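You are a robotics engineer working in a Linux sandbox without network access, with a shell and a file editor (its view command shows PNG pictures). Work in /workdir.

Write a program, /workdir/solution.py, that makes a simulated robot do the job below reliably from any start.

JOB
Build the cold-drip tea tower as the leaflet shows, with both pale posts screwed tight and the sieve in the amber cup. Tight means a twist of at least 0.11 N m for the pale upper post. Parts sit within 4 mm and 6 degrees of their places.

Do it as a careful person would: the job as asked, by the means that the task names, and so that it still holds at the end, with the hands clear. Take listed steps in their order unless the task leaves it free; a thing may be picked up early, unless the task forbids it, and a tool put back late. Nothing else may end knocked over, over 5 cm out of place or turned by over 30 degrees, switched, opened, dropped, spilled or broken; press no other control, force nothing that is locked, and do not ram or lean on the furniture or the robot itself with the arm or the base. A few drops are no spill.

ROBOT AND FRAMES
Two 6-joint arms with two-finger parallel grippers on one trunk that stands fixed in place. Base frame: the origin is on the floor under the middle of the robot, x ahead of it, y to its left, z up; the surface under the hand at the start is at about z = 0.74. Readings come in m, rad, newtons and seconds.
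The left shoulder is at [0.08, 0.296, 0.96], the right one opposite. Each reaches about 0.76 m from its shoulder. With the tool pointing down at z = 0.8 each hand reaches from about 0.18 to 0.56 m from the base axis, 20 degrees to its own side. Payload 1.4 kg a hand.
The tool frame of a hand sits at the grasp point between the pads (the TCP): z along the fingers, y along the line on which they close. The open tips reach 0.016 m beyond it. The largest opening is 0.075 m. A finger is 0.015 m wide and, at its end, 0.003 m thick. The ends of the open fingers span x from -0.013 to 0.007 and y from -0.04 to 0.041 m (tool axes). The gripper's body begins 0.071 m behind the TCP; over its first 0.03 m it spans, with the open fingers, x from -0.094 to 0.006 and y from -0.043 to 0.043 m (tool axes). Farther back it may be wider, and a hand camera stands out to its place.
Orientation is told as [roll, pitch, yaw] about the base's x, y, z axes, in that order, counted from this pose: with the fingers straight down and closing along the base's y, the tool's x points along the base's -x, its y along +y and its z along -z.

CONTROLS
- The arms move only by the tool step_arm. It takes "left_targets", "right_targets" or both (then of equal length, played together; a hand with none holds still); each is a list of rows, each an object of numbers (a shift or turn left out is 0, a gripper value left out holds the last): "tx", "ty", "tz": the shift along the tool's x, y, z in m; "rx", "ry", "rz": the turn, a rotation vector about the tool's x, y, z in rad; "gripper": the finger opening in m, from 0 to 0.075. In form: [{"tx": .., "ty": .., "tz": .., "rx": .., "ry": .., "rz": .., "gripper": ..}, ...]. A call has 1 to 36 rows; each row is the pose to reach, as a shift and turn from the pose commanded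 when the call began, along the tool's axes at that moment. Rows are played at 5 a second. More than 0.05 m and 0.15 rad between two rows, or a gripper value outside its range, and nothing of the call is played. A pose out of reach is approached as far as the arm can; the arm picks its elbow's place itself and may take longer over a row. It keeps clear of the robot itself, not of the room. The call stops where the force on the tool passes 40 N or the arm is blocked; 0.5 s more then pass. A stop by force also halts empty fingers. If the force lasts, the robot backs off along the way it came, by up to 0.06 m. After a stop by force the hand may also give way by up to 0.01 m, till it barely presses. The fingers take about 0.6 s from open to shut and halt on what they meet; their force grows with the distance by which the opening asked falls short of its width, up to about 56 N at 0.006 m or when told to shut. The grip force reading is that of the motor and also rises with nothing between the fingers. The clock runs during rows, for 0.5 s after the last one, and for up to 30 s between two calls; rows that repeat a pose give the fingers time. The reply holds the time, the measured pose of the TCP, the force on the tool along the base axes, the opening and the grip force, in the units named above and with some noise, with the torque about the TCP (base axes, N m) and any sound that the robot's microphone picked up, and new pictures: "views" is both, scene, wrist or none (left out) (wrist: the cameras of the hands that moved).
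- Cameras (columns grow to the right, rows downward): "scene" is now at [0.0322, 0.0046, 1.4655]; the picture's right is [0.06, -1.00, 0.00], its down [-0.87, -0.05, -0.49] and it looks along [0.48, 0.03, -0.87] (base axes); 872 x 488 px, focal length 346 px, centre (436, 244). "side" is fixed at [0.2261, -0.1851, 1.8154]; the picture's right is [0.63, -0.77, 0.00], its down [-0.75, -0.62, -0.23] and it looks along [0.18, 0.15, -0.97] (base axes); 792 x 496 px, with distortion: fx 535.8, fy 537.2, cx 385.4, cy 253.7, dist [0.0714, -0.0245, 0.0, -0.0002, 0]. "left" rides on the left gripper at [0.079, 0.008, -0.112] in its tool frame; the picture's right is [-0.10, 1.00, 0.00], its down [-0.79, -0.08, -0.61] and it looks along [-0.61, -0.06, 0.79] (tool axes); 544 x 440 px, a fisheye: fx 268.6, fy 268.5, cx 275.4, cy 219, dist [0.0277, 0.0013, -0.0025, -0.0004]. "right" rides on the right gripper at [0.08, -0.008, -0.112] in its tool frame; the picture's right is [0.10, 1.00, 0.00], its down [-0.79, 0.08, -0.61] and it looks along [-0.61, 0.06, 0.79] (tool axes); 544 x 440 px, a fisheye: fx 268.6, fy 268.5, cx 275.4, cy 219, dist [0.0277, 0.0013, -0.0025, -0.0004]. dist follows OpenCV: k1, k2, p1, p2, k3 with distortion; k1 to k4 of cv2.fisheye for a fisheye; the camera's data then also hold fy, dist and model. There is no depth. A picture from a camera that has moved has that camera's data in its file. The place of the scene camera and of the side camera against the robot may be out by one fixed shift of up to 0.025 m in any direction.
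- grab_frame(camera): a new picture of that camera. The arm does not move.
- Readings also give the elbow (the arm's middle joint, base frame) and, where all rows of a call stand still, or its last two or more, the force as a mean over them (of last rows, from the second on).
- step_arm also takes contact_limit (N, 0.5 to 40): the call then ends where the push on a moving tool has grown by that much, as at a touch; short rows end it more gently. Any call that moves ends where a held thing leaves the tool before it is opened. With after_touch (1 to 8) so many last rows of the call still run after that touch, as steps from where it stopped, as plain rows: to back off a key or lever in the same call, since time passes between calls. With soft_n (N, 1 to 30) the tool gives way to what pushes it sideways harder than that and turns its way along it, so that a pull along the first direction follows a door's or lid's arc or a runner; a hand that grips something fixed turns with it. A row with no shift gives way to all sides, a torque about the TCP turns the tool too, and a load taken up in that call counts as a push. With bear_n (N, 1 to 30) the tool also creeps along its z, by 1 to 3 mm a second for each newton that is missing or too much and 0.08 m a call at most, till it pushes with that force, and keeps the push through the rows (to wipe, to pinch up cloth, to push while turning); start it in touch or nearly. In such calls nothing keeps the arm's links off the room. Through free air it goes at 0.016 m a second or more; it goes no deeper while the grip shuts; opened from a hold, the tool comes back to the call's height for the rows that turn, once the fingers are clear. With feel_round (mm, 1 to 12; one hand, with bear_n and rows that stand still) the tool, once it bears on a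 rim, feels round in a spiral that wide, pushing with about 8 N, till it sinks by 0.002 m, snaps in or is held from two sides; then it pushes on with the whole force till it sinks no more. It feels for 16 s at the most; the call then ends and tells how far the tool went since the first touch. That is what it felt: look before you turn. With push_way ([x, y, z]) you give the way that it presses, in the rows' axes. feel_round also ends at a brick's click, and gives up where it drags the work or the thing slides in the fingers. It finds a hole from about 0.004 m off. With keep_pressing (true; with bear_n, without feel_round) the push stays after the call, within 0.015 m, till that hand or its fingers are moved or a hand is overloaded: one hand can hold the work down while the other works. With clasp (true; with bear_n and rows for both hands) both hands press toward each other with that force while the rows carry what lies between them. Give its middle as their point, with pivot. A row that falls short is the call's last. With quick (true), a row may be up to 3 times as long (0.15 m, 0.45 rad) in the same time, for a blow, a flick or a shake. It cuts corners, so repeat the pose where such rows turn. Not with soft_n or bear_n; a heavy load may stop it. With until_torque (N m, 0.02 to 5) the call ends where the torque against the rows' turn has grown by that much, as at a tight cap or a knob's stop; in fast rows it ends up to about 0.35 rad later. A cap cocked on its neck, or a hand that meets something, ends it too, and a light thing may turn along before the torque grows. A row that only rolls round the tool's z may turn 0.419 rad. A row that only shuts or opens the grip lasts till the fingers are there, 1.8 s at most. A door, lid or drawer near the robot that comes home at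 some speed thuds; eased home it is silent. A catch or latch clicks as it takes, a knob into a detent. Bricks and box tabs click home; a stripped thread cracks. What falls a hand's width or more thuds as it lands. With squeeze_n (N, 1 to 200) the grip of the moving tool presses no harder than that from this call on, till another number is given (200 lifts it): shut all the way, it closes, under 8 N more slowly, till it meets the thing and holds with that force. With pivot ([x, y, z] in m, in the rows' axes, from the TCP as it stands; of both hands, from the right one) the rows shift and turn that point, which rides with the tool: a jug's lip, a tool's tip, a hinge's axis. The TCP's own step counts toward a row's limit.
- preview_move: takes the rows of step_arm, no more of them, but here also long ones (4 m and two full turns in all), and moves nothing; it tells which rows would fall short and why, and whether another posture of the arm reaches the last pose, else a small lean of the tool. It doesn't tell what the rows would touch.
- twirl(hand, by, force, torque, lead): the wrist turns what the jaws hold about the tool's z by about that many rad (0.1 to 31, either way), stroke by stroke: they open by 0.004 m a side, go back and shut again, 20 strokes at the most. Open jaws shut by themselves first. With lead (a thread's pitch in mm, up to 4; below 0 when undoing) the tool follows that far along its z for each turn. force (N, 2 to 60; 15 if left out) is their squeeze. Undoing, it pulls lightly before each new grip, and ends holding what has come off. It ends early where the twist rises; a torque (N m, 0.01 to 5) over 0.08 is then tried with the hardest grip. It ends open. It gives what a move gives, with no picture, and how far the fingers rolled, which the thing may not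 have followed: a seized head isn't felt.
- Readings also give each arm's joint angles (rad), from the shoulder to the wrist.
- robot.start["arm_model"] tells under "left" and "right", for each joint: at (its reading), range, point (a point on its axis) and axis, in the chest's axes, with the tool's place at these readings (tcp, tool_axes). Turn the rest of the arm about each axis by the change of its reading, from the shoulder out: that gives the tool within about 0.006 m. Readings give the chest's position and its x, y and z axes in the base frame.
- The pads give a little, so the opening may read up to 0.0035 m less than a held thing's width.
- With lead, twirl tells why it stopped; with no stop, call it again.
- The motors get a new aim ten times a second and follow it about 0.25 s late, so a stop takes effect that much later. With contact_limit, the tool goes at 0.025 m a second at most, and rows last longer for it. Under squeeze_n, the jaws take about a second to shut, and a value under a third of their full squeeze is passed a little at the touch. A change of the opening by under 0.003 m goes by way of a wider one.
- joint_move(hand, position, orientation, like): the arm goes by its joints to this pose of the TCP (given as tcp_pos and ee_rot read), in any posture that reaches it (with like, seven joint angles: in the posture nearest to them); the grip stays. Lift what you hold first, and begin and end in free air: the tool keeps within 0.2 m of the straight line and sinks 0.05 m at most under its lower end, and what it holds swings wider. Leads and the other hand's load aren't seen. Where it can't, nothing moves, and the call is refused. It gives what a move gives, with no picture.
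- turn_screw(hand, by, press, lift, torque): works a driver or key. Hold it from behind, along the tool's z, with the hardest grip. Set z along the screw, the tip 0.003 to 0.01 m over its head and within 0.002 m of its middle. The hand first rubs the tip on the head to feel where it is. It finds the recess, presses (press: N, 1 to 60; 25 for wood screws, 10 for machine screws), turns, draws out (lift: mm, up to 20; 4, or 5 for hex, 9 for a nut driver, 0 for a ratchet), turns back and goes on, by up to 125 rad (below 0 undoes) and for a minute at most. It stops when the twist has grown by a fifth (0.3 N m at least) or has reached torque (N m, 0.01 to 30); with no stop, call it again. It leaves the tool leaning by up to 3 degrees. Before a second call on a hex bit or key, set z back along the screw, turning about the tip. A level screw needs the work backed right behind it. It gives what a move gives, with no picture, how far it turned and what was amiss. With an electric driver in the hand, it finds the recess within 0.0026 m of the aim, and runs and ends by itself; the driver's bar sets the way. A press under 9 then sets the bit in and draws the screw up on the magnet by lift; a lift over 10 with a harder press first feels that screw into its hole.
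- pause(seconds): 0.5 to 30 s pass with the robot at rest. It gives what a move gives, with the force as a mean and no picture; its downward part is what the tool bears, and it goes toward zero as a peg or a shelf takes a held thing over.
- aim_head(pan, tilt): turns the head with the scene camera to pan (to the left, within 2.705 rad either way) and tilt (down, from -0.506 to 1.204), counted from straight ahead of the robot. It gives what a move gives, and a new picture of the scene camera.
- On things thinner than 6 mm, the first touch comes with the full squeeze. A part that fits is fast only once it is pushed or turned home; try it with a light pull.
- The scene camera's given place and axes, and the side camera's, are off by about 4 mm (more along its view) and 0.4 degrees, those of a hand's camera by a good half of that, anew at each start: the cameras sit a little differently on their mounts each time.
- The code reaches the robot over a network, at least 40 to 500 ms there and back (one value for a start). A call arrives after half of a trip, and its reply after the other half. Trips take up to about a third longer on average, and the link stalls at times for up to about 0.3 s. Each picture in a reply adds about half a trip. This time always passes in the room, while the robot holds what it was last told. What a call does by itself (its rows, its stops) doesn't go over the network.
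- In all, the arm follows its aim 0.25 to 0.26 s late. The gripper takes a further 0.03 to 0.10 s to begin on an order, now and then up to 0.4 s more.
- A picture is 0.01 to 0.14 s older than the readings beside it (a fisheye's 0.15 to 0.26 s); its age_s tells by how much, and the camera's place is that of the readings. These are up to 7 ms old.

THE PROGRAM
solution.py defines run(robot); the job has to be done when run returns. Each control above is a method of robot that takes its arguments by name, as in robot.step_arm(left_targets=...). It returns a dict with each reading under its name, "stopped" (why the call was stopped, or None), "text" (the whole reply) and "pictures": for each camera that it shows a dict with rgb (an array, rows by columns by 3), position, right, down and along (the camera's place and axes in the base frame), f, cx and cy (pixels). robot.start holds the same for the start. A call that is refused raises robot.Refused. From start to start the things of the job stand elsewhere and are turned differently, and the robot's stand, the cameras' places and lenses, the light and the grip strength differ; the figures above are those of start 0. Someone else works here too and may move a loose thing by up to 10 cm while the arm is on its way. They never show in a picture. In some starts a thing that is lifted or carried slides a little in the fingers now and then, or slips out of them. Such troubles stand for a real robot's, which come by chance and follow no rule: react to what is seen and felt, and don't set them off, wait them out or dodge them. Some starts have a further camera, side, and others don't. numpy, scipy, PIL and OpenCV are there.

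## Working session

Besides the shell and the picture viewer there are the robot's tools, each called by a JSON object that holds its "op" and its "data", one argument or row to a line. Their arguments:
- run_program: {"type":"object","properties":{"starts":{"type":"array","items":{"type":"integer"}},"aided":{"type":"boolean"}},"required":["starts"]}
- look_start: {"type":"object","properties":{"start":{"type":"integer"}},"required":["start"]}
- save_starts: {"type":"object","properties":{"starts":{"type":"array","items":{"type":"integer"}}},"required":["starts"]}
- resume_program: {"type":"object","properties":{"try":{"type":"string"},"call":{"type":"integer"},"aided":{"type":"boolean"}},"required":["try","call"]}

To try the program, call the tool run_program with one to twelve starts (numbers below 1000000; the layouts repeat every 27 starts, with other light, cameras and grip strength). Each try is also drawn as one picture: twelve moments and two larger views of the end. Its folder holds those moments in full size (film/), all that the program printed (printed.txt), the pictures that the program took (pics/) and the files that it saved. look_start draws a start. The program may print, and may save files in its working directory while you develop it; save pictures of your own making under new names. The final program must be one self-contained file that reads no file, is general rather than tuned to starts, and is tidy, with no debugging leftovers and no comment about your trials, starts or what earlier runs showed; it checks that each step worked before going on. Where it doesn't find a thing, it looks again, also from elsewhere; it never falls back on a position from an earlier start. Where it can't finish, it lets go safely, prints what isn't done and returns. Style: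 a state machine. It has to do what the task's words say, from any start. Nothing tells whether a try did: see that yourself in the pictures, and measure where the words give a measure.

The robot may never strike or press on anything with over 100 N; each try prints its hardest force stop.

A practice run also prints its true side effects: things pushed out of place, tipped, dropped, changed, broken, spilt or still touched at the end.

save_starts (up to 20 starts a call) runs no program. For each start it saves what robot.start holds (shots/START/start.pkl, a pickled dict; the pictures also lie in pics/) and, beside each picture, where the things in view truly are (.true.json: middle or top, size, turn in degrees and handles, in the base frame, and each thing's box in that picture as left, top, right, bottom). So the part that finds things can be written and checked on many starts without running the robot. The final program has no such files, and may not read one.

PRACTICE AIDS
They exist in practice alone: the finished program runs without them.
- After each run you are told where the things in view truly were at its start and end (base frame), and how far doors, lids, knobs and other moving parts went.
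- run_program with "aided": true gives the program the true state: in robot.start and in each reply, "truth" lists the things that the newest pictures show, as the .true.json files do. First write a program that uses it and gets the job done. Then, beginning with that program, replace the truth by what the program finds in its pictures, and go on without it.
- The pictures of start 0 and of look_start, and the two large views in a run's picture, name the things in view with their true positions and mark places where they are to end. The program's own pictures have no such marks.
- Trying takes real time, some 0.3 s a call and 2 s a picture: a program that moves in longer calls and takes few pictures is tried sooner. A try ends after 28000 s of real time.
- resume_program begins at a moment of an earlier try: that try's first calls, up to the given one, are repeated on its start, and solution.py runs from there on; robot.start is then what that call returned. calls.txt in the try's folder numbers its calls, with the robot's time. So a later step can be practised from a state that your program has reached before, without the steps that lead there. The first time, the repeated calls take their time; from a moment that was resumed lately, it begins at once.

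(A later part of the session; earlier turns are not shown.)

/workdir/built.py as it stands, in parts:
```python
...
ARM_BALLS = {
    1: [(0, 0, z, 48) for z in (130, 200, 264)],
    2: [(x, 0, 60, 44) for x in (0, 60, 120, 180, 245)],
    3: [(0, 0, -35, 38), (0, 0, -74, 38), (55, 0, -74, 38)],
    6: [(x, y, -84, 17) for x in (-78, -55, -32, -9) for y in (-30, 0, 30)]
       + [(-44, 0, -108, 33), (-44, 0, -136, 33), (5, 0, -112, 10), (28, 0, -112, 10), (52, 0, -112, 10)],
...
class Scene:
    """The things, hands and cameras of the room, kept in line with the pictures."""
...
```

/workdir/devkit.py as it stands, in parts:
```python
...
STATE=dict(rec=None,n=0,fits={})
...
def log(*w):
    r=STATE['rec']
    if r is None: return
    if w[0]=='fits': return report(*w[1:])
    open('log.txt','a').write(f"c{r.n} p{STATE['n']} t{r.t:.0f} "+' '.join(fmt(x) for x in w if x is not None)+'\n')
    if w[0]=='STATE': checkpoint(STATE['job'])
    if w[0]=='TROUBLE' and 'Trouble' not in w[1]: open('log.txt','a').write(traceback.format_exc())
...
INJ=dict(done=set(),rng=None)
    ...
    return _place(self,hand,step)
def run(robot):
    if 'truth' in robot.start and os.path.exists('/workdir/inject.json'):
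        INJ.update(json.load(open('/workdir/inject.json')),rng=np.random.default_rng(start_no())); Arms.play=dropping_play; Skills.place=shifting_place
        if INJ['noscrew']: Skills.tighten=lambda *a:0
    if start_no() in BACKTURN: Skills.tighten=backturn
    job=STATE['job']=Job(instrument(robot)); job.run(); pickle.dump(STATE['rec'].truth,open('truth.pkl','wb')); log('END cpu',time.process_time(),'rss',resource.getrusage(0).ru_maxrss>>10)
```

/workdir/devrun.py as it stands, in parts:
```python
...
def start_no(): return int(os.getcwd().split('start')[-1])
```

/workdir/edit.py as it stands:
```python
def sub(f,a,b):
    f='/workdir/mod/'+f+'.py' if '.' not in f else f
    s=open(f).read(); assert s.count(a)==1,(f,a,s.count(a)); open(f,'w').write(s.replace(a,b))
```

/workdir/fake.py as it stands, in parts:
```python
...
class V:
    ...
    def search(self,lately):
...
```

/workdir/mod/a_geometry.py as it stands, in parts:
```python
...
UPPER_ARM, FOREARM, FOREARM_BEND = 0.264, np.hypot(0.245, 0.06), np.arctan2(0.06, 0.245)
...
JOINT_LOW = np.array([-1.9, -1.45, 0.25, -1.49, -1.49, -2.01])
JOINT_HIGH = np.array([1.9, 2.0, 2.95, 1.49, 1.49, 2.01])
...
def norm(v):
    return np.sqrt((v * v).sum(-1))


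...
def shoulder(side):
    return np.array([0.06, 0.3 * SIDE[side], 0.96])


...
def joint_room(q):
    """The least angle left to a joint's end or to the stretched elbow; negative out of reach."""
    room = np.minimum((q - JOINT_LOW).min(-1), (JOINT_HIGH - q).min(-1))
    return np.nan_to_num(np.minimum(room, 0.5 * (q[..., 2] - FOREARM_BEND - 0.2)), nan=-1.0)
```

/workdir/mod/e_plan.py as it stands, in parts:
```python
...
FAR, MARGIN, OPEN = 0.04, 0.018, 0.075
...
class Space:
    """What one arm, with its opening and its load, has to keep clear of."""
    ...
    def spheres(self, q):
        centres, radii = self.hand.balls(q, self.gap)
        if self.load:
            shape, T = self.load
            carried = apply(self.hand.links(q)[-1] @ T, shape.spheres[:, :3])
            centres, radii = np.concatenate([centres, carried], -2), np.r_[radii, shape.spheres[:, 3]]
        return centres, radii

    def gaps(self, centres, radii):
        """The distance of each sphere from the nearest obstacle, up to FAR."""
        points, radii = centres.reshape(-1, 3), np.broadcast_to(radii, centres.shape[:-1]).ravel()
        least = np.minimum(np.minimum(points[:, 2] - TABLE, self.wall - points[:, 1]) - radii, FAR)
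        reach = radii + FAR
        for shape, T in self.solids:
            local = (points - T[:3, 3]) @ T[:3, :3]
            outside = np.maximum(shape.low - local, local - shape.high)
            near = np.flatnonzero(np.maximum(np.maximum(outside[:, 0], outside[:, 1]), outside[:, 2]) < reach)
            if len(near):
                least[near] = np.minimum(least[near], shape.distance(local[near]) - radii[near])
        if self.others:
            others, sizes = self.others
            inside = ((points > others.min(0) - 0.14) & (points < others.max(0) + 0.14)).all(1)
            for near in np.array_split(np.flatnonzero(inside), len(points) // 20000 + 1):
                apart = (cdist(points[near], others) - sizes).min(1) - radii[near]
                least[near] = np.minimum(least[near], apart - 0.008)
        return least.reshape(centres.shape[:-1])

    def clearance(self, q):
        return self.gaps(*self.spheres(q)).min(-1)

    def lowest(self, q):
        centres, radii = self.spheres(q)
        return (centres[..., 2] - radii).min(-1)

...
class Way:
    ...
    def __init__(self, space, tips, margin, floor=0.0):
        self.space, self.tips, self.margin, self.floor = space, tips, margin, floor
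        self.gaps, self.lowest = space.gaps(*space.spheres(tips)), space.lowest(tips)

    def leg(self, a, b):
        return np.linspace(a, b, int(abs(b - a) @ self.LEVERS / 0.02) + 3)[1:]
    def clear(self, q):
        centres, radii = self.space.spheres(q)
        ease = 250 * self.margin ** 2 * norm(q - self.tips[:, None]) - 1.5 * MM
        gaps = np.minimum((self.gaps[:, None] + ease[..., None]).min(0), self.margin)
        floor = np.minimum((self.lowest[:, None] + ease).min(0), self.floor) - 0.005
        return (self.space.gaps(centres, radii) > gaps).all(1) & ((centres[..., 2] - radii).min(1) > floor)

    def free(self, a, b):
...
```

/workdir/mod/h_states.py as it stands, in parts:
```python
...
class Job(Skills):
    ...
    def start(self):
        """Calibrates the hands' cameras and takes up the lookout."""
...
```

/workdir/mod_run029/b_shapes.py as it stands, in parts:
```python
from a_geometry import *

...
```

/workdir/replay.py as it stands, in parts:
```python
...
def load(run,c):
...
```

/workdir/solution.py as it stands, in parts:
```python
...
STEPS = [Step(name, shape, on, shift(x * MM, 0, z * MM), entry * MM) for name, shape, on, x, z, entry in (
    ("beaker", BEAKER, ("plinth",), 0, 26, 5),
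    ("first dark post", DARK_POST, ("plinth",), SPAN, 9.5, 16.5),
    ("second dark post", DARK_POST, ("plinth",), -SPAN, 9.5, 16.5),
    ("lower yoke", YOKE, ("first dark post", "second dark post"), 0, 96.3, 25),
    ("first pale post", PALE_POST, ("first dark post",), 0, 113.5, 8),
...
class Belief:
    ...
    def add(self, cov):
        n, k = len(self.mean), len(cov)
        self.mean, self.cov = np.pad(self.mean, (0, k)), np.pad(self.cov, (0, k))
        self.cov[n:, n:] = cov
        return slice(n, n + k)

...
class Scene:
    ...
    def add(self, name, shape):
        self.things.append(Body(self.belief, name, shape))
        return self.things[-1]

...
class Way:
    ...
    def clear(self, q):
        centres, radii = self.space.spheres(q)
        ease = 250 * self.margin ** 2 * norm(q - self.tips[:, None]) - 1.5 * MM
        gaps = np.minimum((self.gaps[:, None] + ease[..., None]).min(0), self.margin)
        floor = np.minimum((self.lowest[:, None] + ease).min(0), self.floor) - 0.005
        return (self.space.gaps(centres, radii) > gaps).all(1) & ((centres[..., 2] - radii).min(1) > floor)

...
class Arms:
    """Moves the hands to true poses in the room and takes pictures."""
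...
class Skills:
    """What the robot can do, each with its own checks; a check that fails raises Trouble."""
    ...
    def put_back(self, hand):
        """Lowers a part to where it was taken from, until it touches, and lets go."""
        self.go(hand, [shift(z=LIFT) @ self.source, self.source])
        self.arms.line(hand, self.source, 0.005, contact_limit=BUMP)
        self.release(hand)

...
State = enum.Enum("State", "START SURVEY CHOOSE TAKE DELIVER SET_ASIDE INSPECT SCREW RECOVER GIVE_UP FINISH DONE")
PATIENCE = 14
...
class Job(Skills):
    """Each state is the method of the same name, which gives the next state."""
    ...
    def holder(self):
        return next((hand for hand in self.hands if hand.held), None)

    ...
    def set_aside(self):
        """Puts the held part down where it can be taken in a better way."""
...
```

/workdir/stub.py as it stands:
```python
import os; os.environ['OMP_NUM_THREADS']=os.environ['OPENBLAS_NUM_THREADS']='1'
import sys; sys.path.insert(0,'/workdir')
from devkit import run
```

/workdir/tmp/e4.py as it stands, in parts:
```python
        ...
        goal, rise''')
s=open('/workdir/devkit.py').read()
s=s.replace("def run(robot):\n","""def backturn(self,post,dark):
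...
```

```bash
cd /workdir; cat edit.py; sed -n 160,190p mod/b_shapes.py; sed -n 1,110p mod/b_parts.py; cat fake.py
```

```text
def sub(f,a,b):
    f='/workdir/mod/'+f+'.py' if '.' not in f else f
    s=open(f).read(); assert s.count(a)==1,(f,a,s.count(a)); open(f,'w').write(s.replace(a,b))

    def distance(self, points):
        x, y, z = points[..., 0], points[..., 1], points[..., 2]
        return np.max([x - self.FRONT, 0.7 * (np.interp(z, self.ALONG, self.REAR) - x), -y,
                       y - np.interp(z, self.ALONG, self.BACK), z - self.ALONG[-1], self.ALONG[0] - z], 0)

    def spheres(self):
        balls = []
        for z in np.array([13.5, 9, 4, -2, -9, -17, -26, -37, -49, -61]) * MM:
            r = max(np.interp(z, self.ALONG, self.BACK) / 2, 2 * MM)
            front, rear = self.FRONT - r, np.interp(z, self.ALONG, self.REAR) + r
            balls += [(x, r, z, r) for x in np.linspace(rear, front, int((front - rear) / (r + 5 * MM)) + 2)]
        return np.array(balls)


FINGER = Finger()
PALM = Shape("palm").solid(-101, -69, half=(51, 44), at=(-43, 0))
# Spheres on the arm, by the index of the frame that carries them (6 is the tool).
ARM_BALLS = {
    1: [(0, 0, z, 48) for z in (130, 200, 264)],
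    2: [(x, 0, 60, 44) for x in (0, 60, 120, 180, 245)],
    3: [(0, 0, -35, 38), (0, 0, -74, 38), (55, 0, -74, 38)],
    6: [(x, y, -84, 17) for x in (-78, -55, -32, -9) for y in (-30, 0, 30)]
       + [(-44, 0, -108, 33), (-44, 0, -136, 33), (5, 0, -112, 10), (28, 0, -112, 10), (52, 0, -112, 10)],
}
CAMERA_BALL = (86, 8, -120, 26)
PLATE = Shape("robot").solid(775, 896, half=(133, 423), at=(30, 0)).solid(0, 893, half=(100, 200))
PLATE.solid(893, 1500, 35, at=(-50, 0)).solid(893, 975, 52, at=(60, 300)).solid(893, 975, 52, at=(60, -300))
from b_shapes import *

# ---------------------------------------------------------------- the parts of the tower and what stands around

WAYS = 24
SPAN = 62
# Tilts of the tool, in degrees, for parts at the end of the arm's reach.
STRETCHED = (45, 52, 57, 61, 64, 70)


def grips(width, heights, depths=(0,), x=0, azimuths=(0,), tilts=range(0, 136, 15), cost=0.0):
    """Manners of gripping across an upright axis at x: the tool's pose, the width between the pads and a cost.

    The axis crosses the pads at the given height, and by the given depth beyond the grasp point.
    """
    return [(tool_pose((x * MM, 0, z * MM), azimuth * DEG, tilt * DEG, spin) @ shift(-depth * MM / 3, 0, -depth * MM),
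             width * MM, cost)
            for z, depth, azimuth, tilt, spin in itertools.product(heights, depths, azimuths, tilts, (0, np.pi))
            if tilt or not spin]


def fingertips(width, heights, depth=10.5, tilts=(35, 45, 55, 65, 75, 90, 105, 120, 135), cost=0.5):
    """Manners of gripping that reach a part which lies fallen over on the table."""
    return grips(width, heights, (depth,), tilts=tilts, cost=cost)


def part(shape, manners, flats=WAYS, fold=WAYS, squeeze=25):
    """Makes a shape a part: it can be gripped from so many ways round, and fits its place in fold ways.

    A grasp costs the more, the farther it is from the part's axis and from pointing down along it.
    """
    rounds = turn(2, np.arange(WAYS) * 2 * np.pi / WAYS)
    poses, shape.widths, costs = map(np.array, zip(*manners))
    shape.grasps = rounds @ poses[:, None]
    shape.costs = (costs + 8 * norm(poses[:, :2, 3]) + 0.3 * (1 + poses[:, 2, 2]))[:, None]
    shape.fold, shape.squeeze = fold, squeeze
    shape.ways = np.arange(WAYS) % (WAYS // flats) == 0
    return shape


def make_plinth():
    shape = Shape("plinth", DARK, spacing=3).solid(0, 25, half=(85.5, 52.4)).solid(0, 5, half=(87, 54.5))
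    shape.solid(25, 30, 32.3, hole=29.5)
    shape.lathe([(0, 5), (0, 25.1, 0.3), (-9, 25.1)], 4, (85.5, 52.4))
    shape.lathe([(-9, 0), (0, 0, 0), (0, 2)], 4, (86, 54.1))
    shape.lathe([(32.3, 28), (32.3, 29.8, 0), (29.5, 29.8)], tone=BRASS)
    shape.lathe([(31, 25.1), (32.3, 25.1, 0), (32.3, 27)], tone=BRASS)
    shape.lathe([(32.3, 29.9), (29.5, 29.9, 0), (29.5, 25)], tone=BRASS)
    for x in (-SPAN, SPAN):
        shape.lathe([(9.5, 25.1), (7.5, 25.1, 0.5), (7.5, 9)], 4, at=(x, 0), tone=HOLLOW)
    return shape.paint("walnut", (-76, -45, -15, 15, 45, 76), (-43, -17, 17, 43), [25])


def make_beaker():
    shape = Shape("beaker", opaque=False, tilts=(0, 90), good_fit=0.45).solid(0, 58, 27.2, hole=25.2).solid(0, 3, 27.2)
    shape.lathe([(0, 0), (26.8, 0, 0.3), (27.2, 43.3, 0.8), (27.2, 51.3, 0.8), (27.2, 57.8, 0.3), (25.2, 57.8, 0.3),
                 (25.2, 3)])
    shape.paint("glass", (-14, 14), (-14, 14), (12, 28, 44))
    return part(shape, grips(54, (32, 44)) + grips(54, (44, 50), (8,), tilts=STRETCHED))


def make_cup():
    shape = Shape("amber cup", AMBER, False, tilts=(0, 90, 78, 180)).solid(22, 60, 26.7, hole=23.9).solid(0, 24, 20.7)
    shape.lathe([(0, 0), (16.5, 0, 0), (20.7, 6, 0), (20.7, 21.8, 0), (26.7, 21.8, 0), (26.7, 49.7, 0.6),
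                 (26.7, 55.8, 0.6), (26.7, 59.7, 0.4), (23.9, 59.7, 0.4), (23.9, 22)])
    shape.paint("amber", (-12, 12), (-12, 12), (12, 30, 48))
    return part(shape, grips(53, (38, 47)) + grips(53, (44, 52), (8,), tilts=STRETCHED))


def make_flask():
    shape = Shape("blue flask", BLUE, False, tilts=(0, 90, 70, 50, 30, 180))
    shape.solid(23.5, 72.6, 28.8, hole=25.8).solid(9.3, 26, 20.8).solid(0, 10, 4)
    shape.lathe([(0, 9.3), (17.2, 9.3, 0), (20.8, 13.6, 0), (20.8, 23.3, 0), (28.8, 23.3, 0), (28.8, 60.5, 0.6),
                 (28.8, 66.6, 0.6), (28.8, 72.5, 0.4), (25.8, 72.5, 0.4), (25.8, 24)])
    shape.paint("blue", (-13, 13), (-13, 13), (20, 40, 60))
    return part(shape, grips(57.5, (42, 54)) + grips(57.5, (52, 64), (8,), tilts=STRETCHED))


def make_lid():
    shape = Shape("lid", tilts=(0, 65, 142), good_fit=0.38).solid(0, 6.6, 25).solid(6.6, 11, 28.9).solid(11, 27.6, 9.3)
    shape.lathe([(0, 0), (24.5, 0, 0), (25, 6.6, 0), (28.9, 6.6, 0.5), (28.9, 10.7, 0.6), (9, 12.6, 0.6),
                 (9.4, 26.3, 0.3), (7.9, 27.5, 0), (0, 27.5)])
    shape.paint("maple", (-15, 0, 15), (-15, 0, 15), [10])
    by_knob = grips(18.5, (21, 23), (5, 8), tilts=(0, 15, 30, 45, 50, 54, 60, 75, 90))
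    return part(shape, by_knob + fingertips(57.8, (9,), 5, (90, 97, 104, 111)))


def make_sieve():
    shape = Shape("sieve", tilts=(0, 109), good_fit=0.45).solid(0, 3.5, 22.7).solid(3.5, 34.3, 2.9).solid(34.3, 49.5, 7)
    shape.lathe([(0, 0), (22.6, 0, 0.5), (22.6, 3.5, 0.6), (2.9, 3.5, 0), (2.9, 34.3)])
    shape.lathe([(2.9, 34.3), (7, 34.3, 0), (7, 48.7, 0), (0, 48.7)], tone=DARK)
    shape.paint("black", (-2, 2), (-2, 2), (39, 45)).paint("white", (-12, 12), (-12, 12), [2])
    return part(shape, grips(14, (43,), (3, 7)) + fingertips(14, (42,)) + fingertips(45.4, (2,)))


def make_dark_post():
    shape = Shape("dark post", DARK, tilts=(0, 90)).solid(0, 16, half=(7, 7))
    shape.solid(16, 96.3, 10.5).solid(96.3, 121, 3.8)
    shape.lathe([(0, 0), (7, 0, 0.2), (7, 16)], 4, ribs=0.2)
    shape.lathe([(7, 16), (10.5, 16, 0.2), (10.5, 96.3, 0.3), (0, 96.3)], 8, ribs=0.2)
    shape.lathe([(10.5, 96.3), (3.65, 96.3, 0.6), (3.65, 118.6, 0), (2.5, 120.3, 0), (0, 120.3)], tone=NEUTRAL)
    shape.paint("walnut", (-4, 4), (-4, 4), (28, 48, 68, 88))
    by_stud = fingertips(7.3, (108, 114), cost=2)
    return part(shape, grips(21, (60, 80)) + fingertips(21, (22, 45, 64, 78, 89)) + by_stud, 8, 4, 40)


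def make_pale_post():
    shape = Shape("pale post", tilts=(0, 90)).solid(0, 77.6, 10.6).solid(77.6, 94, 3.8)
    shape.lathe([(0, 0), (11, 0, 0.5), (11, 13.6, 0.8), (11, 14.6)], tone=BRASS)
    shape.lathe([(10.5, 13.6), (10.5, 77.5, 0.4), (0, 77.5)], 8, ribs=0.3)
# kinematic stand-in for the robot with perfect perception, to catch errors and test the planner offline
import os; os.environ['OMP_NUM_THREADS']=os.environ['OPENBLAS_NUM_THREADS']='1'
from devkit import *
import devkit,g_skills
from leaflets import LEAF
class Fake:
    class Refused(Exception): pass
    def __init__(s,k):
        s.start=pickle.load(open(f'/workdir/shots/{k}/start.pkl','rb')); s.start.pop('truth',0); s.r={a:b for a,b in s.start.items()}; s.T={h:pose(Rotation.from_euler('xyz',s.r[h+'_ee_rot']).as_matrix()@DOWN,s.r[h+'_tcp_pos']) for h in SIDE}; s.turned=0
    def step_arm(s,**kw):
        stopped=None
        for h in SIDE:
            prev=np.eye(4)
            for row in kw.get(h+'_targets',[]):
                D=twist(np.array([row[k] for k in ROW_KEYS])); d=between(prev,D); prev=D; s.r['time_s']+=.2
                assert norm(d[:3])<.05 and norm(d[3:])<.15,d
                if 'gripper' in row: s.r[h+'_finger_gap']=row['gripper'] or (.021 if 'until_torque' in kw else STATE['job'].plan.width)
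                if 'until_torque' in kw:
                    s.turned+=norm(d[3:])
                    if s.turned>3.4*2*np.pi: stopped='torque'; break
            s.T[h]=s.T[h]@prev; s.r[h+'_tcp_pos']=s.T[h][:3,3]; s.r[h+'_ee_rot']=Rotation.from_matrix(s.T[h][:3,:3]@DOWN).as_euler('xyz')
        if 'contact_limit' in kw: s.turned=0
        s.r['time_s']+=.8
        return dict(s.r,stopped=stopped)
    def pause(s,**kw): s.r['time_s']+=.8; return dict(s.r)
    joint_move=aim_head=pause
    def grab_frame(s,camera): return dict(pictures={camera:s.start['pictures'][camera]})
class V:
    def __init__(s,p,c): s.camera=c
WRIST={8:[(.1,1,-1.7),(2.7,.9,-5)],10:[(1.8,0,.9),(2.9,.5,3.2)],15:[(1.5,1.9,.9),(-3.1,-2.4,-2.6)],20:[(1.7,2.9,-1.2),(5,.4,-2.6)],23:[(-4.4,1.9,-2.2),(-4.9,.8,.4)],26:[(3.4,.3,-.7),(1.1,1.2,.5)],
 0:[(1,-1,1.7),(1.6,1.9,2)],1:[(1,-.5,-1.7),(2.9,-.4,-1.3)],7:[(4,-.4,4.5),(.9,-2.7,1.9)],13:[(1.8,0,2.1),(-.3,-.9,.9)],14:[(0,3.9,-1.1),(-4.7,1.4,-.4)],18:[(-2.6,.9,1.2),(-4.2,1.5,5.3)]}
def main(k,change=None):
    os.makedirs(f'/workdir/tmp/f_start{k}',exist_ok=True); os.chdir(f'/workdir/tmp/f_start{k}'); open('log.txt','w'); t0=time.process_time()
    f=Fake(k%27); rec=instrument(f); devkit.checkpoint=lambda j:0
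    for m in (g_skills,h_states,sys.modules['f_motion']): m.View=V
    Scene.observe=lambda self,views,things,covers=None:{(t,v):Fit(0,0,0,.8,0,1,0) for t in things for v in views}
    def search(self,lately):
        if not self.built['plinth'].known():
            ref=aided_scene(f.start,k); P=[(t.shape,t.world()) for t in ref.things]
            for t in self.doubted:
                i=[s is t.shape for s,_ in P].index(True); t.put(P.pop(i)[1],spread(1,1,1,1))
                if t.shape is LEAFLET and k%27 in LEAF: t.put(shift(*LEAF[k%27][:2],.74)@turn(2,LEAF[k%27][2]*DEG),spread(1,.1,.1,.5))
            self.scene.wall=max([.66]+[t.world()[1,3]+.15 for t in self.loose()])
            if change: change(self)
        self.doubted.clear()
    Skills.search=search
    job=STATE['job']=Job(rec); out=io.StringIO(); b=job.scene.belief
    for i,h in enumerate(job.hands):
        o=np.r_[0,0,0,WRIST[k%27][i]]*DEG if k in WRIST else np.random.default_rng(2*k+i).normal(size=6).clip(-1.8,1.8)*Hand.OFFSET*[0,0,0,1,1,1]*(k>26)
        b.mean[h.offset]=o; b.mean[h.stand]=b.cov[h.stand,h.offset]@np.linalg.solve(b.cov[h.offset,h.offset],o)
    with contextlib.redirect_stdout(out): job.run()
    L=open('log.txt').read().split('\n')
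    print(k,'left',len(job.todo),'t%.0f cpu%.0f'%(f.r['time_s'],time.process_time()-t0),' '.join('%s%s%s'%(w[4][0],w[5][:4],'*'*(w[-1]=='True')) for w in map(str.split,L) if w[3:4]==['plan']),[' '.join(w[4:8]) for w in map(str.split,L) if w[3:4]==['screw']],[l[l.index('TROUBLE')+16:][:60] for l in L if 'TROUBLE' in l][:4],flush=True)
if __name__=='__main__':
    for k in sys.argv[1:]: main(int(k))
```

```bash
cd /workdir; python3 - <<'E'
from edit import sub
sub('a_geometry','''    """The least angle left to a joint's end or to the stretched elbow; negative out of reach."""
    room = np.minimum((q - JOINT_LOW).min(-1), (JOINT_HIGH - q).min(-1))
    return np.nan_to_num(np.minimum(room, 0.5 * (q[..., 2] - FOREARM_BEND - 0.2)), nan=-1.0)
''','''    """The least angle left to a joint's end, to a stretched elbow or a wrist over the shoulder; negative beyond."""
    lift, bend = q[..., 1], q[..., 2] - FOREARM_BEND
    ahead = UPPER_ARM * np.sin(lift) + FOREARM * np.sin(lift + bend) + 0.074 * np.sin(q[..., 1:4].sum(-1))
    rooms = (q - JOINT_LOW).min(-1), (JOINT_HIGH - q).min(-1), 0.5 * (bend - 0.2), 4 * (ahead - 0.02)
    return np.nan_to_num(np.min(rooms, 0), nan=-1.0)
''')
sub('b_shapes','''CAMERA_BALL = (86, 8, -120, 26)
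''','''CAMERA_BALL = (86, 8, -120, 26)
ELBOW_BALL, BEYOND_WRIST = 2, slice(sum(len(ARM_BALLS[k]) for k in (1, 2, 3)), None)
''')
sub('e_plan','''        """The distance of each sphere from the nearest obstacle, up to FAR."""
''','''        """The distance of each of the arm's spheres from the nearest obstacle, up to FAR."""
        upper_arm = np.linspace(shoulder(self.hand.side), centres[..., ELBOW_BALL, None, :], 5)[1:4]
        folded = norm(centres[..., BEYOND_WRIST, :] - upper_arm).min(0) - radii[BEYOND_WRIST] - 0.037
''')
sub('e_plan','''        return least.reshape(centres.shape[:-1])
''','''        least = least.reshape(centres.shape[:-1])
        least[..., BEYOND_WRIST] = np.minimum(least[..., BEYOND_WRIST], folded)
        return least
''')
sub('e_plan','''        self.gaps, self.lowest = space.gaps(*space.spheres(tips)), space.lowest(tips)
''','''        self.gaps, self.lowest = space.gaps(*space.spheres(tips)), space.lowest(tips)
        self.room = min(joint_room(tips).min(), 0) - 0.01
''')
sub('e_plan','''        return (self.space.gaps(centres, radii) > gaps).all(1) & ((centres[..., 2] - radii).min(1) > floor)
''','''        high = (centres[..., 2] - radii).min(1) > floor
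        return (self.space.gaps(centres, radii) > gaps).all(1) & high & (joint_room(q) > self.room)
''')
E
grep -n "\.gaps(" mod/*.py; python3 - <<'E'
import sys,pickle,re; sys.path.insert(0,'/workdir/mod')
from h_states import *
q0,out=pickle.load(open('/workdir/runs/030_start3/prev.pkl','rb'))
s=pickle.load(open('/workdir/shots/3/start.pkl','rb')); sc=Scene(s); h=sc.hands['left']; sp=Space(sc,h,.075,alone=True); sp.wall=9
n=[0,0]
for q,c,t in out:
    Q=np.linspace(q0,q,25)[1:]; m=re.search(r'row (\d+): ([^;]*); short by ([\d.]+) m and ([\d.]+) rad',t)
    if 'every' in t: n[int(joint_room(Q).min()<0 or sp.clearance(Q).min()<0)]+=1
    elif m and float(m.group(4))<1: i=int(m.group(1)); print('%.3f %.3f'%(joint_room(Q[:i]).min(),sp.clearance(Q[:i]).min()),m.group(2))
print(n)
E
(time python3 fake.py 0 1 2 3 4 5 6 7 8 9 10 11 12 13) > tmp/fa.txt 2>&1 & (python3 fake.py 14 15 16 17 18 19 20 21 22 23 24 25 26) > tmp/fb.txt 2>&1; wait; cut -c1-260 tmp/fa.txt tmp/fb.txt
```

```text
mod/e_plan.py:53:        return self.gaps(*self.spheres(q)).min(-1)
mod/e_plan.py:92:            gaps = self.gaps(centres, radii).min(1)
mod/e_plan.py:110:        self.gaps, self.lowest = space.gaps(*space.spheres(tips)), space.lowest(tips)
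mod/e_plan.py:122:        return (self.space.gaps(centres, radii) > gaps).all(1) & high & (joint_room(q) > self.room)
-0.256 0.040 the arm can't take that pose from this posture
0.222 -0.006 the arm would meet the robot's body
-0.257 0.032 the arm can't take that pose from this posture
-0.662 0.030 the arm would meet the robot's body
0.224 0.008 the arm would meet the robot's body
-0.177 0.030 the arm can't take that pose from this posture
-0.180 0.030 the arm can't take that pose from this posture
-0.194 0.037 the arm can't take that pose from this posture
-0.294 0.035 the arm can't take that pose from this posture
0.271 0.040 the arm would meet the other arm
-0.232 0.040 the arm can't take that pose from this posture
-0.859 0.022 the arm would meet the robot's body
0.252 -0.003 the arm would meet the robot's body
-0.267 0.040 the arm can't take that pose from this posture
-0.280 0.040 the arm can't take that pose from this posture
0.240 0.007 the arm would meet the robot's body
-0.212 0.040 joint 4 at its end (1 is at the shoulder)
0.117 0.004 the arm would meet the robot's body
-0.833 0.030 the arm would meet the robot's body
0.250 -0.007 the arm would meet the robot's body
0.256 0.003 the arm would meet the robot's body
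0.265 0.001 the arm would meet the robot's body
0.118 -0.001 the arm would meet the robot's body
0.312 0.040 the arm would meet the other arm
-0.264 0.040 the arm can't take that pose from this posture
0.228 -0.001 the arm would meet the robot's body
-0.223 0.040 the arm can't take that pose from this posture
0.228 0.040 the arm would meet the other arm
[757, 58]
0 left 0 t877 cpu21 r-0.4 l-0.4 l-0.5 l-0.7 l-0.4 l-0.5 l-0.7 r-0.6 l-1.9 r-0.5 l-0.6 ['left 0.507 90 60', 'right 0.364 90 75'] []
1 left 0 t872 cpu18 l-0.3 l-0.4 l-0.4 l-0.5 l-0.5 l-0.4 l-1.1 l-1.2 l-0.8 r-0.6 l-0.5 ['left 0.114 90 60', 'left 0.503 90 60'] []
2 left 0 t860 cpu21 r-0.4 l-0.4 l-0.4 l-0.4 l-0.4 l-0.4 r-0.6 r-0.6 l-0.5 l-0.4 l-0.4 ['left 0.48 90 45', 'left 0.502 90 45'] []
3 left 0 t827 cpu23 r-0.4 l-0.4 l-0.4 l-0.4 l-0.4 l-0.4 r-0.6 r-0.4 l-0.4 r-0.4 l-0.5 ['left 0.503 90 45', 'right 0.693 135 30'] []
4 left 0 t852 cpu23 r-0.3 l-0.4 l-0.4 l-0.4 l-0.4 l-0.4 r-0.6 r-0.4 l-0.9 r-0.4 r-0.5 ['left 0.492 90 45', 'left 0.478 90 30'] []
5 left 0 t824 cpu24 r-0.4 l-0.4 l-0.4 l-0.4 l-0.4 l-0.4 r-0.6 r-0.4 l-0.5 l-0.4 r-0.4 ['right 0.494 90 60', 'left 0.603 180 15'] []
6 left 0 t849 cpu23 l-0.3 l-0.4 l-0.4 l-0.4 l-0.4 l-0.4 l-0.6 l-0.4 l-0.7 r-0.4 r-0.5 ['right 0.492 90 60', 'left 0.505 90 60'] []
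7 left 0 t818 cpu18 l-0.4 l-0.5 l-0.5 l-0.4 l-0.4 l-0.4 l-1.0 l-0.4 l-0.6 r-0.9 l-0.8 ['left 0.836 180 0', 'left 0.843 180 0'] []
8 left 0 t854 cpu22 l-0.4 l-0.4 l-0.5 l-0.5 l-0.4 l-0.6 r-0.6 r-0.4 l-0.7 r-0.4 l-0.7 ['left 0.499 90 60', 'right 0.233 90 60'] []
9 left 0 t842 cpu21 r-0.3 l-0.4 l-0.4 l-0.5 l-0.4 l-0.4 l-0.6 r-0.6 l-0.7 r-0.4 r-0.4 ['left 0.505 90 60', 'left 0.505 90 60'] []
10 left 0 t859 cpu23 r-0.4 l-0.4 l-0.5 l-0.5 l-0.4 l-0.8 r-0.6 r-0.4 l-1.2 r-1.0 r-0.7 ['left 0.5 90 60', 'right 0.481 90 60'] []
11 left 0 t842 cpu19 r-0.4 l-0.4 l-0.4 r-0.9 l-0.5 l-0.4 l-0.6 r-0.4 l-2.3 r-0.4 r-0.6 ['right 0.75 135 60', 'left 0.503 90 60'] []
12 left 0 t900 cpu20 r-0.4 l-0.4 l-0.4 l-0.4 l-0.4 l-0.4 l-1.1 r-0.8 l-1.0 r-0.4 l-0.4 ['left 0.501 90 45', 'left -0.183 45 60'] []
13 left 0 t879 cpu24 l-0.4 l-0.4 l-0.4 l-0.4 l-0.4 l-0.4 l-0.7 l-0.5 l-0.6 l-0.4 l-0.4 ['left 0.476 90 45', 'left 0.503 90 45'] []

real	5m25.197s
user	4m38.912s
sys	0m22.872s
14 left 0 t840 cpu21 l-0.3 l-0.4 l-0.4 l-0.4 l-0.4 l-0.4 l-0.7 r-0.4 l-0.8 r-0.7 r-0.6 ['left 0.504 90 45', 'left 0.884 225 0'] []
15 left 0 t898 cpu26 r-0.4 l-0.4 l-0.4 l-0.4 l-0.5 l-0.4 r-0.6 r-0.4 l-2.5* l-0.5 l-2.0 r-0.5 ['right 0.489 90 45', 'left 0.501 90 45'] []
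16 left 0 t838 cpu24 r-0.4 l-0.4 l-0.4 l-0.4 l-0.4 l-0.4 r-0.6 r-0.9 l-0.8 r-0.4 r-0.4 ['right 0.499 90 45', 'left 0.553 180 15'] []
17 left 0 t839 cpu25 r-0.4 l-0.4 l-0.4 l-0.4 l-0.4 l-0.4 l-0.6 r-0.4 r-0.5 r-0.4 r-0.5 ['right 0.724 135 60', 'left 0.502 90 60'] []
18 left 0 t857 cpu20 r-0.4 l-0.4 l-0.4 l-0.4 l-0.4 l-0.4 l-0.7 r-0.4 l-0.7 r-0.4 r-0.6 ['left 0.449 90 45', 'right 0.07 90 30'] []
19 left 0 t861 cpu22 l-0.3 l-0.4 l-0.4 l-0.5 l-0.4 l-0.4 l-0.6 l-1.6 l-0.6 l-0.4 l-0.7 ['left 0.323 90 45', 'left 0.505 90 60'] []
20 left 0 t858 cpu21 l-0.4 l-0.4 l-0.5 l-0.6 l-0.5 l-0.6 r-0.6 r-0.6 l-1.9 r-0.5 r-0.7 ['left 0.467 90 60', 'right 0.161 90 60'] []
21 left 0 t889 cpu20 l-0.4 l-0.4 l-0.4 l-0.4 l-0.4 l-0.4 l-1.4 l-0.4 l-0.7 r-0.4 l-1.3 ['left 0.502 90 45', 'right 0.487 90 60'] []
22 left 0 t918 cpu20 r-0.6 l-0.4 l-0.4 l-0.4 l-0.4 l-0.4 r-0.6 r-0.4 l-0.6 r-0.4 r-0.6 ['left 0.499 90 45', 'left -0.212 45 45'] []
23 left 0 t832 cpu19 r-0.3 l-0.4 l-0.4 l-0.4 l-0.4 l-0.4 l-2.0 r-0.4 l-0.5 r-0.5 r-0.4 ['right 0.506 135 60', 'left 0.504 90 45'] []
24 left 0 t855 cpu22 l-0.3 l-0.4 l-0.4 l-0.4 l-0.4 l-0.4 r-0.6 r-0.4 l-0.7 r-0.8 l-0.5 ['left 0.478 90 45', 'left 0.504 90 45'] []
25 left 0 t898 cpu21 l-0.3 l-0.4 l-0.4 l-0.4 l-0.4 l-0.4 r-0.7 l-0.4 l-0.6 l-0.4 l-0.4 ['left 0.468 90 45', 'left 0.505 90 45'] []
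26 left 0 t793 cpu25 r-0.7 l-0.4 l-0.4 l-0.4 l-0.4 l-0.4 r-0.6 r-0.4 l-1.0 r-0.4 r-0.4 ['left 0.94 225 0', 'left 0.62 180 15'] []
```

```bash
cd /workdir; python3 - <<'E'
from edit import sub
sub('devkit.py','''        INJ.update(json.load(open('/workdir/inject.json')),rng=np.random.default_rng(start_no())); Arms.play=dropping_play; Skills.place=shifting_place
''','''        INJ.update(json.load(open('/workdir/inject.json')),rng=np.random.default_rng(start_no())); Arms.play=dropping_play; Skills.place=shifting_place
        INJ['drop']=[STEPS[k].name for k in INJ['lists'][str(start_no())]]; Job.run=capped_run
''')
sub('devkit.py','''def run(robot):
''','''def capped_run(self):
    state=State.START; rec=STATE['rec']; since=0; name=None
    while state is not State.DONE and self.todo:
        if self.todo[0].name!=name: name=self.todo[0].name; since=rec.t
        if not any(s.name in INJ['drop'] for s in self.todo) or rec.t>INJ['cap']: log('CAP'); break
        log("STATE", state.name, self.todo and self.todo[0].name)
        try: state=getattr(self,state.name.lower())()
        except (Trouble,ValueError) as trouble:
            self.trouble,self.failures,state=trouble,self.failures+1,State.RECOVER; log("TROUBLE",repr(trouble))
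        if self.todo and self.todo[0].name==name and (self.failures>=PATIENCE or rec.t-since>INJ['step']):
            log('FAILED',name,self.failures); print('FAILED',name)
            for action in (self.recover,lambda:self.holder() and self.set_aside(),lambda:self.holder() and self.put_back(self.holder())):
                with contextlib.suppress(Trouble,ValueError): action()
            if self.holder(): break
            gone={self.todo.pop(0).name}
            for s in list(self.todo):
                if gone&set(s.on) or name=='first dark post' and 'yoke' in s.name: gone.add(s.name); self.todo.remove(s)
            self.failures=0; self.doubted.clear(); state=State.CHOOSE
def run(robot):
''')
import json
json.dump(dict(lists={801:[0,1,2,3,4],805:[4,5,6,7],812:[6,7,8,9,10],817:[0,3,6,9,10],823:[1,2,4,5],830:[0,7,8,9,10]},plinth=[],noscrew=True,cap=1700,step=520),open('inject.json','w'))
E
cp stub.py solution.py; python3 -c "import devkit"
```

```text
(no output)
```

{"op": "run_program", "data": {
  "starts": [801,805,812,817,823,830],
  "aided": true
}}

```text
start 801: the program ran to its end; ended at 705 s after 409 calls; force stops 0; side effects: none; picture: runs/031_start801/film.png
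truly, at the start (base frame, m): tower plinth middle [0.388, -0.063, 0.755], turned 168.0 degrees; dark lower post middle [0.531, 0.327, 0.811], turned -90.0 degrees; dark lower post middle [0.531, 0.267, 0.811], turned -90.0 degrees; wooden yoke middle [0.328, 0.262, 0.746], turned 102.0 degrees; wooden yoke middle [0.463, 0.191, 0.754], turned 93.0 degrees; glass beaker middle [0.595, -0.454, 0.769], turned -174.0 degrees; amber brewing cup middle [0.675, 0.098, 0.77], turned 113.0 degrees; steel sieve middle [0.558, -0.071, 0.765], turned -21.0 degrees; blue water flask middle [0.463, -0.337, 0.784], turned 108.0 degrees; wooden flask lid middle [0.638, -0.303, 0.754], turned -44.0 degrees; pale upper post middle [0.531, 0.197, 0.795], turned 90.0 degrees; pale upper post middle [0.531, 0.137, 0.795], turned 90.0 degrees; glassware board middle [0.414, -0.315, 0.75], turned -77.0 degrees; post board middle [0.466, 0.232, 0.753], turned -90.0 degrees
truly, at the end (base frame, m): tower plinth middle [0.388, -0.063, 0.755], turned 168.0 degrees; dark lower post middle [0.328, -0.05, 0.81], turned -12.0 degrees; dark lower post middle [0.449, -0.076, 0.81], turned -102.0 degrees; wooden yoke middle [0.328, 0.262, 0.746], turned 102.0 degrees; wooden yoke middle [0.388, -0.063, 0.852], turned 168.0 degrees; glass beaker middle [0.388, -0.063, 0.795], turned 145.0 degrees; amber brewing cup middle [0.675, 0.098, 0.77], turned 113.0 degrees; steel sieve middle [0.558, -0.071, 0.765], turned -21.0 degrees; blue water flask middle [0.463, -0.337, 0.784], turned 108.0 degrees; wooden flask lid middle [0.638, -0.303, 0.754], turned -44.0 degrees; pale upper post middle [0.445, 0.177, 0.759], turned 86.0 degrees; pale upper post middle [0.449, -0.076, 0.91], turned 93.0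 degrees; glassware board middle [0.414, -0.315, 0.75], turned -77.0 degrees; post board middle [0.466, 0.232, 0.753], turned -90.0 degrees; tower leaflet middle [0.815, -0.211, 0.873], turned -95.0 degrees
trouble: not where it was: beaker
trouble: the beaker slipped
done: beaker
trouble: the dark post slipped
done: first dark post
trouble: the dark post slipped
done: second dark post
trouble: the yoke slipped
done: lower yoke
trouble: the pale post slipped
done: first pale post

start 805: the program ran to its end; ended at 897 s after 516 calls; force stops 0; side effects: none; picture: runs/031_start805/film.png
truly, at the start (base frame, m): tower plinth middle [0.41, 0.03, 0.755], turned 174.0 degrees; dark lower post middle [0.509, 0.4, 0.811], turned -100.0 degrees; dark lower post middle [0.498, 0.341, 0.811], turned -100.0 degrees; wooden yoke middle [0.405, 0.369, 0.754], turned 125.0 degrees; wooden yoke middle [0.626, 0.311, 0.746], turned 74.0 degrees; glass beaker middle [0.624, -0.071, 0.769], turned 94.0 degrees; amber brewing cup middle [0.418, -0.303, 0.778], turned 78.0 degrees; steel sieve middle [0.32, -0.267, 0.765], turned -66.0 degrees; blue water flask middle [0.534, -0.085, 0.784], turned 83.0 degrees; wooden flask lid middle [0.627, -0.236, 0.754], turned 180.0 degrees; pale upper post middle [0.487, 0.272, 0.795], turned 80.0 degrees; pale upper post middle [0.477, 0.213, 0.795], turned 80.0 degrees; glassware board middle [0.466, -0.208, 0.75], turned -90.0 degrees; post board middle [0.428, 0.317, 0.753], turned -100.0 degrees
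truly, at the end (base frame, m): tower plinth middle [0.41, 0.03, 0.755], turned 174.0 degrees; dark lower post middle [0.348, 0.036, 0.81], turned 174.0 degrees; dark lower post middle [0.471, 0.024, 0.81], turned 174.0 degrees; wooden yoke middle [0.41, 0.03, 0.852], turned 175.0 degrees; wooden yoke middle [0.626, 0.311, 0.746], turned 74.0 degrees; glass beaker middle [0.41, 0.032, 0.795], turned 86.0 degrees; amber brewing cup middle [0.41, 0.031, 0.866], turned 56.0 degrees; steel sieve middle [0.41, 0.032, 0.887], turned -77.0 degrees; blue water flask middle [0.534, -0.085, 0.784], turned 83.0 degrees; wooden flask lid middle [0.627, -0.236, 0.754], turned 180.0 degrees; pale upper post middle [0.471, 0.024, 0.91], turned -50.0 degrees; pale upper post middle [0.348, 0.036, 0.91], turned 56.0 degrees; glassware board middle [0.466, -0.208, 0.75], turned -90.0 degrees; post board middle [0.428, 0.317, 0.753], turned -100.0 degrees; tower leaflet middle [0.779, -0.144, 0.873], turned -91.0 degrees
done: beaker
done: first dark post
done: second dark post
done: lower yoke
done: first pale post
trouble: the pale post slipped
done: second pale post
trouble: the amber cup slipped
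trouble: the amber cup slipped
trouble: the amber cup slipped
done: amber cup
trouble: the sieve slipped
done: sieve

start 812: the program ran to its end; ended at 1078 s after 658 calls; force stops 0; side effects: none; picture: runs/031_start812/film.png
truly, at the start (base frame, m): tower plinth middle [0.453, 0.105, 0.755], turned -6.0 degrees; dark lower post middle [0.531, 0.427, 0.811], turned -90.0 degrees; dark lower post middle [0.531, 0.367, 0.811], turned -90.0 degrees; wooden yoke middle [0.318, 0.283, 0.746], turned -67.0 degrees; wooden yoke middle [0.466, 0.367, 0.754], turned -90.0 degrees; glass beaker middle [0.49, -0.038, 0.769], turned 168.0 degrees; amber brewing cup middle [0.627, -0.198, 0.77], turned 14.0 degrees; steel sieve middle [0.656, -0.066, 0.765], turned 5.0 degrees; blue water flask middle [0.311, -0.23, 0.776], turned 30.0 degrees; wooden flask lid middle [0.347, -0.017, 0.754], turned -136.0 degrees; pale upper post middle [0.531, 0.297, 0.795], turned 90.0 degrees; pale upper post middle [0.531, 0.237, 0.795], turned 90.0 degrees; glassware board middle [0.451, -0.227, 0.75], turned -97.0 degrees; post board middle [0.466, 0.332, 0.753], turned -90.0 degrees
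truly, at the end (base frame, m): tower plinth middle [0.453, 0.105, 0.755], turned -6.0 degrees; dark lower post middle [0.392, 0.112, 0.81], turned 174.0 degrees; dark lower post middle [0.515, 0.098, 0.81], turned -96.0 degrees; wooden yoke middle [0.453, 0.105, 0.947], turned -6.0 degrees; wooden yoke middle [0.453, 0.104, 0.852], turned 174.0 degrees; glass beaker middle [0.454, 0.105, 0.795], turned 178.0 degrees; amber brewing cup middle [0.453, 0.103, 0.866], turned 157.0 degrees; steel sieve middle [0.454, 0.103, 0.887], turned 60.0 degrees; blue water flask middle [0.453, 0.105, 0.966], turned 13.0 degrees; wooden flask lid middle [0.454, 0.106, 1.01], turned -91.0 degrees; pale upper post middle [0.392, 0.112, 0.91], turned 54.0 degrees; pale upper post middle [0.515, 0.098, 0.91], turned 69.0 degrees; glassware board middle [0.451, -0.227, 0.75], turned -97.0 degrees; post board middle [0.466, 0.332, 0.753], turned -90.0 degrees
done: beaker
done: first dark post
done: second dark post
done: lower yoke
done: first pale post
done: second pale post
trouble: the amber cup slipped
trouble: the amber cup slipped
trouble: the amber cup slipped
done: amber cup
trouble: not where it was: sieve
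trouble: the sieve slipped
done: sieve
trouble: the yoke slipped
done: upper yoke
trouble: the blue flask slipped
done: blue flask
done: lid

start 817: the program ran to its end; ended at 1204 s after 700 calls; force stops 0; side effects: none; picture: runs/031_start817/film.png
truly, at the start (base frame, m): tower plinth middle [0.278, 0.173, 0.755], turned 85.0 degrees; dark lower post middle [0.425, 0.527, 0.811], turned -100.0 degrees; dark lower post middle [0.415, 0.468, 0.811], turned -100.0 degrees; wooden yoke middle [0.593, 0.459, 0.746], turned -85.0 degrees; wooden yoke middle [0.351, 0.479, 0.754], turned -100.0 degrees; glass beaker middle [0.497, 0.13, 0.769], turned 69.0 degrees; amber brewing cup middle [0.246, -0.034, 0.77], turned -159.0 degrees; steel sieve middle [0.347, 0.005, 0.773], turned 67.0 degrees; blue water flask middle [0.454, -0.313, 0.768], turned -4.0 degrees; wooden flask lid middle [0.223, -0.209, 0.754], turned -165.0 degrees; pale upper post middle [0.402, 0.399, 0.795], turned 80.0 degrees; pale upper post middle [0.392, 0.34, 0.795], turned 80.0 degrees; glassware board middle [0.372, -0.103, 0.75], turned -92.0 degrees; post board middle [0.344, 0.445, 0.753], turned -100.0 degrees; tower leaflet middle [0.676, 0.003, 0.873], turned -86.0 degrees
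truly, at the end (base frame, m): tower plinth middle [0.278, 0.173, 0.755], turned 85.0 degrees; dark lower post middle [0.283, 0.235, 0.81], turned 173.0 degrees; dark lower post middle [0.272, 0.111, 0.81], turned 175.0 degrees; wooden yoke middle [0.278, 0.172, 0.947], turned -95.0 degrees; wooden yoke middle [0.278, 0.173, 0.852], turned 84.0 degrees; glass beaker middle [0.277, 0.174, 0.795], turned -45.0 degrees; amber brewing cup middle [0.278, 0.173, 0.866], turned -169.0 degrees; steel sieve middle [0.277, 0.173, 0.887], turned 161.0 degrees; blue water flask middle [0.278, 0.172, 0.966], turned 33.0 degrees; wooden flask lid middle [0.278, 0.173, 1.01], turned -180.0 degrees; pale upper post middle [0.272, 0.111, 0.91], turned 9.0 degrees; pale upper post middle [0.283, 0.235, 0.91], turned 82.0 degrees; glassware board middle [0.372, -0.103, 0.75], turned -92.0 degrees; tower leaflet middle [0.676, 0.003, 0.873], turned -86.0 degrees; post board middle [0.344, 0.445, 0.753], turned -100.0 degrees
trouble: the beaker slipped
done: beaker
done: first dark post
done: second dark post
trouble: the yoke slipped
done: lower yoke
done: first pale post
done: second pale post
trouble: the amber cup slipped
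done: amber cup
done: sieve
done: upper yoke
trouble: the blue flask slipped
done: blue flask
trouble: the lid slipped
trouble: not where it was: lid
done: lid

start 823: the program ran to its end; ended at 874 s after 490 calls; force stops 0; side effects: none; picture: runs/031_start823/film.png
truly, at the start (base frame, m): tower plinth middle [0.493, 0.188, 0.755], turned -13.0 degrees; dark lower post middle [0.481, 0.527, 0.811], turned -90.0 degrees; dark lower post middle [0.481, 0.467, 0.811], turned -90.0 degrees; wooden yoke middle [0.354, 0.397, 0.754], turned -90.0 degrees; wooden yoke middle [0.535, 0.683, 0.746], turned -179.0 degrees; glass beaker middle [0.47, -0.088, 0.777], turned 84.0 degrees; amber brewing cup middle [0.341, 0.084, 0.77], turned -150.0 degrees; steel sieve middle [0.276, 0.227, 0.765], turned 10.0 degrees; blue water flask middle [0.277, -0.027, 0.776], turned -66.0 degrees; wooden flask lid middle [0.348, -0.2, 0.762], turned -20.0 degrees; pale upper post middle [0.481, 0.397, 0.795], turned 90.0 degrees; pale upper post middle [0.481, 0.337, 0.795], turned 90.0 degrees; glassware board middle [0.408, -0.113, 0.75], turned -86.0 degrees; post board middle [0.416, 0.432, 0.753], turned -90.0 degrees
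truly, at the end (base frame, m): tower plinth middle [0.493, 0.188, 0.755], turned -13.0 degrees; dark lower post middle [0.553, 0.173, 0.81], turned -105.0 degrees; dark lower post middle [0.433, 0.202, 0.81], turned -13.0 degrees; wooden yoke middle [0.493, 0.188, 0.852], turned 167.0 degrees; wooden yoke middle [0.535, 0.683, 0.746], turned -179.0 degrees; glass beaker middle [0.494, 0.188, 0.795], turned 164.0 degrees; amber brewing cup middle [0.341, 0.084, 0.77], turned -150.0 degrees; steel sieve middle [0.276, 0.227, 0.765], turned 10.0 degrees; blue water flask middle [0.277, -0.027, 0.776], turned -66.0 degrees; wooden flask lid middle [0.345, -0.21, 0.762], turned -16.0 degrees; pale upper post middle [0.433, 0.202, 0.91], turned 91.0 degrees; pale upper post middle [0.553, 0.173, 0.91], turned 121.0 degrees; tower leaflet middle [0.757, 0.029, 0.873], turned -83.0 degrees; glassware board middle [0.408, -0.113, 0.75], turned -86.0 degrees; post board middle [0.416, 0.432, 0.753], turned -90.0 degrees
trouble: not where it was: pale post
trouble: not where it was: beaker
done: beaker
trouble: the dark post slipped
done: first dark post
trouble: the hand met something on its way to the dark post
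trouble: the dark post slipped
done: second dark post
done: lower yoke
trouble: the pale post slipped
done: first pale post
trouble: the pale post slipped
done: second pale post

start 830: the program ran to its end; ended at 1240 s after 648 calls; force stops 0; side effects: none; picture: runs/031_start830/film.png
truly, at the start (base frame, m): tower plinth middle [0.578, 0.009, 0.755], turned 79.0 degrees; dark lower post middle [0.56, 0.369, 0.811], turned -86.0 degrees; dark lower post middle [0.564, 0.309, 0.811], turned -86.0 degrees; wooden yoke middle [0.442, 0.335, 0.756], turned -165.0 degrees; wooden yoke middle [0.503, 0.455, 0.746], turned 0.0 degrees; glass beaker middle [0.383, 0.022, 0.769], turned -158.0 degrees; amber brewing cup middle [0.468, -0.269, 0.778], turned 101.0 degrees; steel sieve middle [0.656, -0.198, 0.765], turned 55.0 degrees; blue water flask middle [0.55, -0.165, 0.784], turned 101.0 degrees; wooden flask lid middle [0.453, -0.347, 0.762], turned -174.0 degrees; pale upper post middle [0.569, 0.239, 0.795], turned 94.0 degrees; pale upper post middle [0.573, 0.179, 0.795], turned 94.0 degrees; glassware board middle [0.5, -0.249, 0.75], turned -96.0 degrees; post board middle [0.501, 0.269, 0.753], turned -86.0 degrees
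truly, at the end (base frame, m): tower plinth middle [0.578, 0.009, 0.755], turned 79.0 degrees; dark lower post middle [0.566, -0.052, 0.81], turned -101.0 degrees; dark lower post middle [0.589, 0.069, 0.81], turned -101.0 degrees; wooden yoke middle [0.578, 0.008, 0.852], turned 79.0 degrees; wooden yoke middle [0.597, 0.399, 0.76], turned -73.0 degrees; glass beaker middle [0.579, 0.008, 0.795], turned -97.0 degrees; amber brewing cup middle [0.579, 0.009, 0.866], turned 134.0 degrees; steel sieve middle [0.579, 0.01, 0.887], turned 27.0 degrees; blue water flask middle [0.55, -0.165, 0.784], turned 101.0 degrees; wooden flask lid middle [0.453, -0.347, 0.762], turned -174.0 degrees; pale upper post middle [0.566, -0.052, 0.91], turned 51.0 degrees; pale upper post middle [0.589, 0.069, 0.91], turned 62.0 degrees; glassware board middle [0.5, -0.249, 0.75], turned -96.0 degrees; post board middle [0.501, 0.269, 0.753], turned -86.0 degrees; tower leaflet middle [0.866, -0.186, 0.873], turned -95.0 degrees
done: beaker
done: first dark post
done: second dark post
done: lower yoke
done: first pale post
done: second pale post
done: amber cup
trouble: the sieve slipped
trouble: no grasp brings the sieve to its place
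trouble: no grasp brings the sieve to its place
trouble: no grasp brings the sieve to its place
trouble: no grasp brings the sieve to its place
done: sieve
trouble: the yoke slipped
trouble: the upper yoke is not to be found
trouble: the upper yoke is not to be found
FAILED upper yoke
trouble: the upper yoke is not to be found
```

```bash
cd /workdir; cp solution_029.py solution.py
```

```text
(no output)
```

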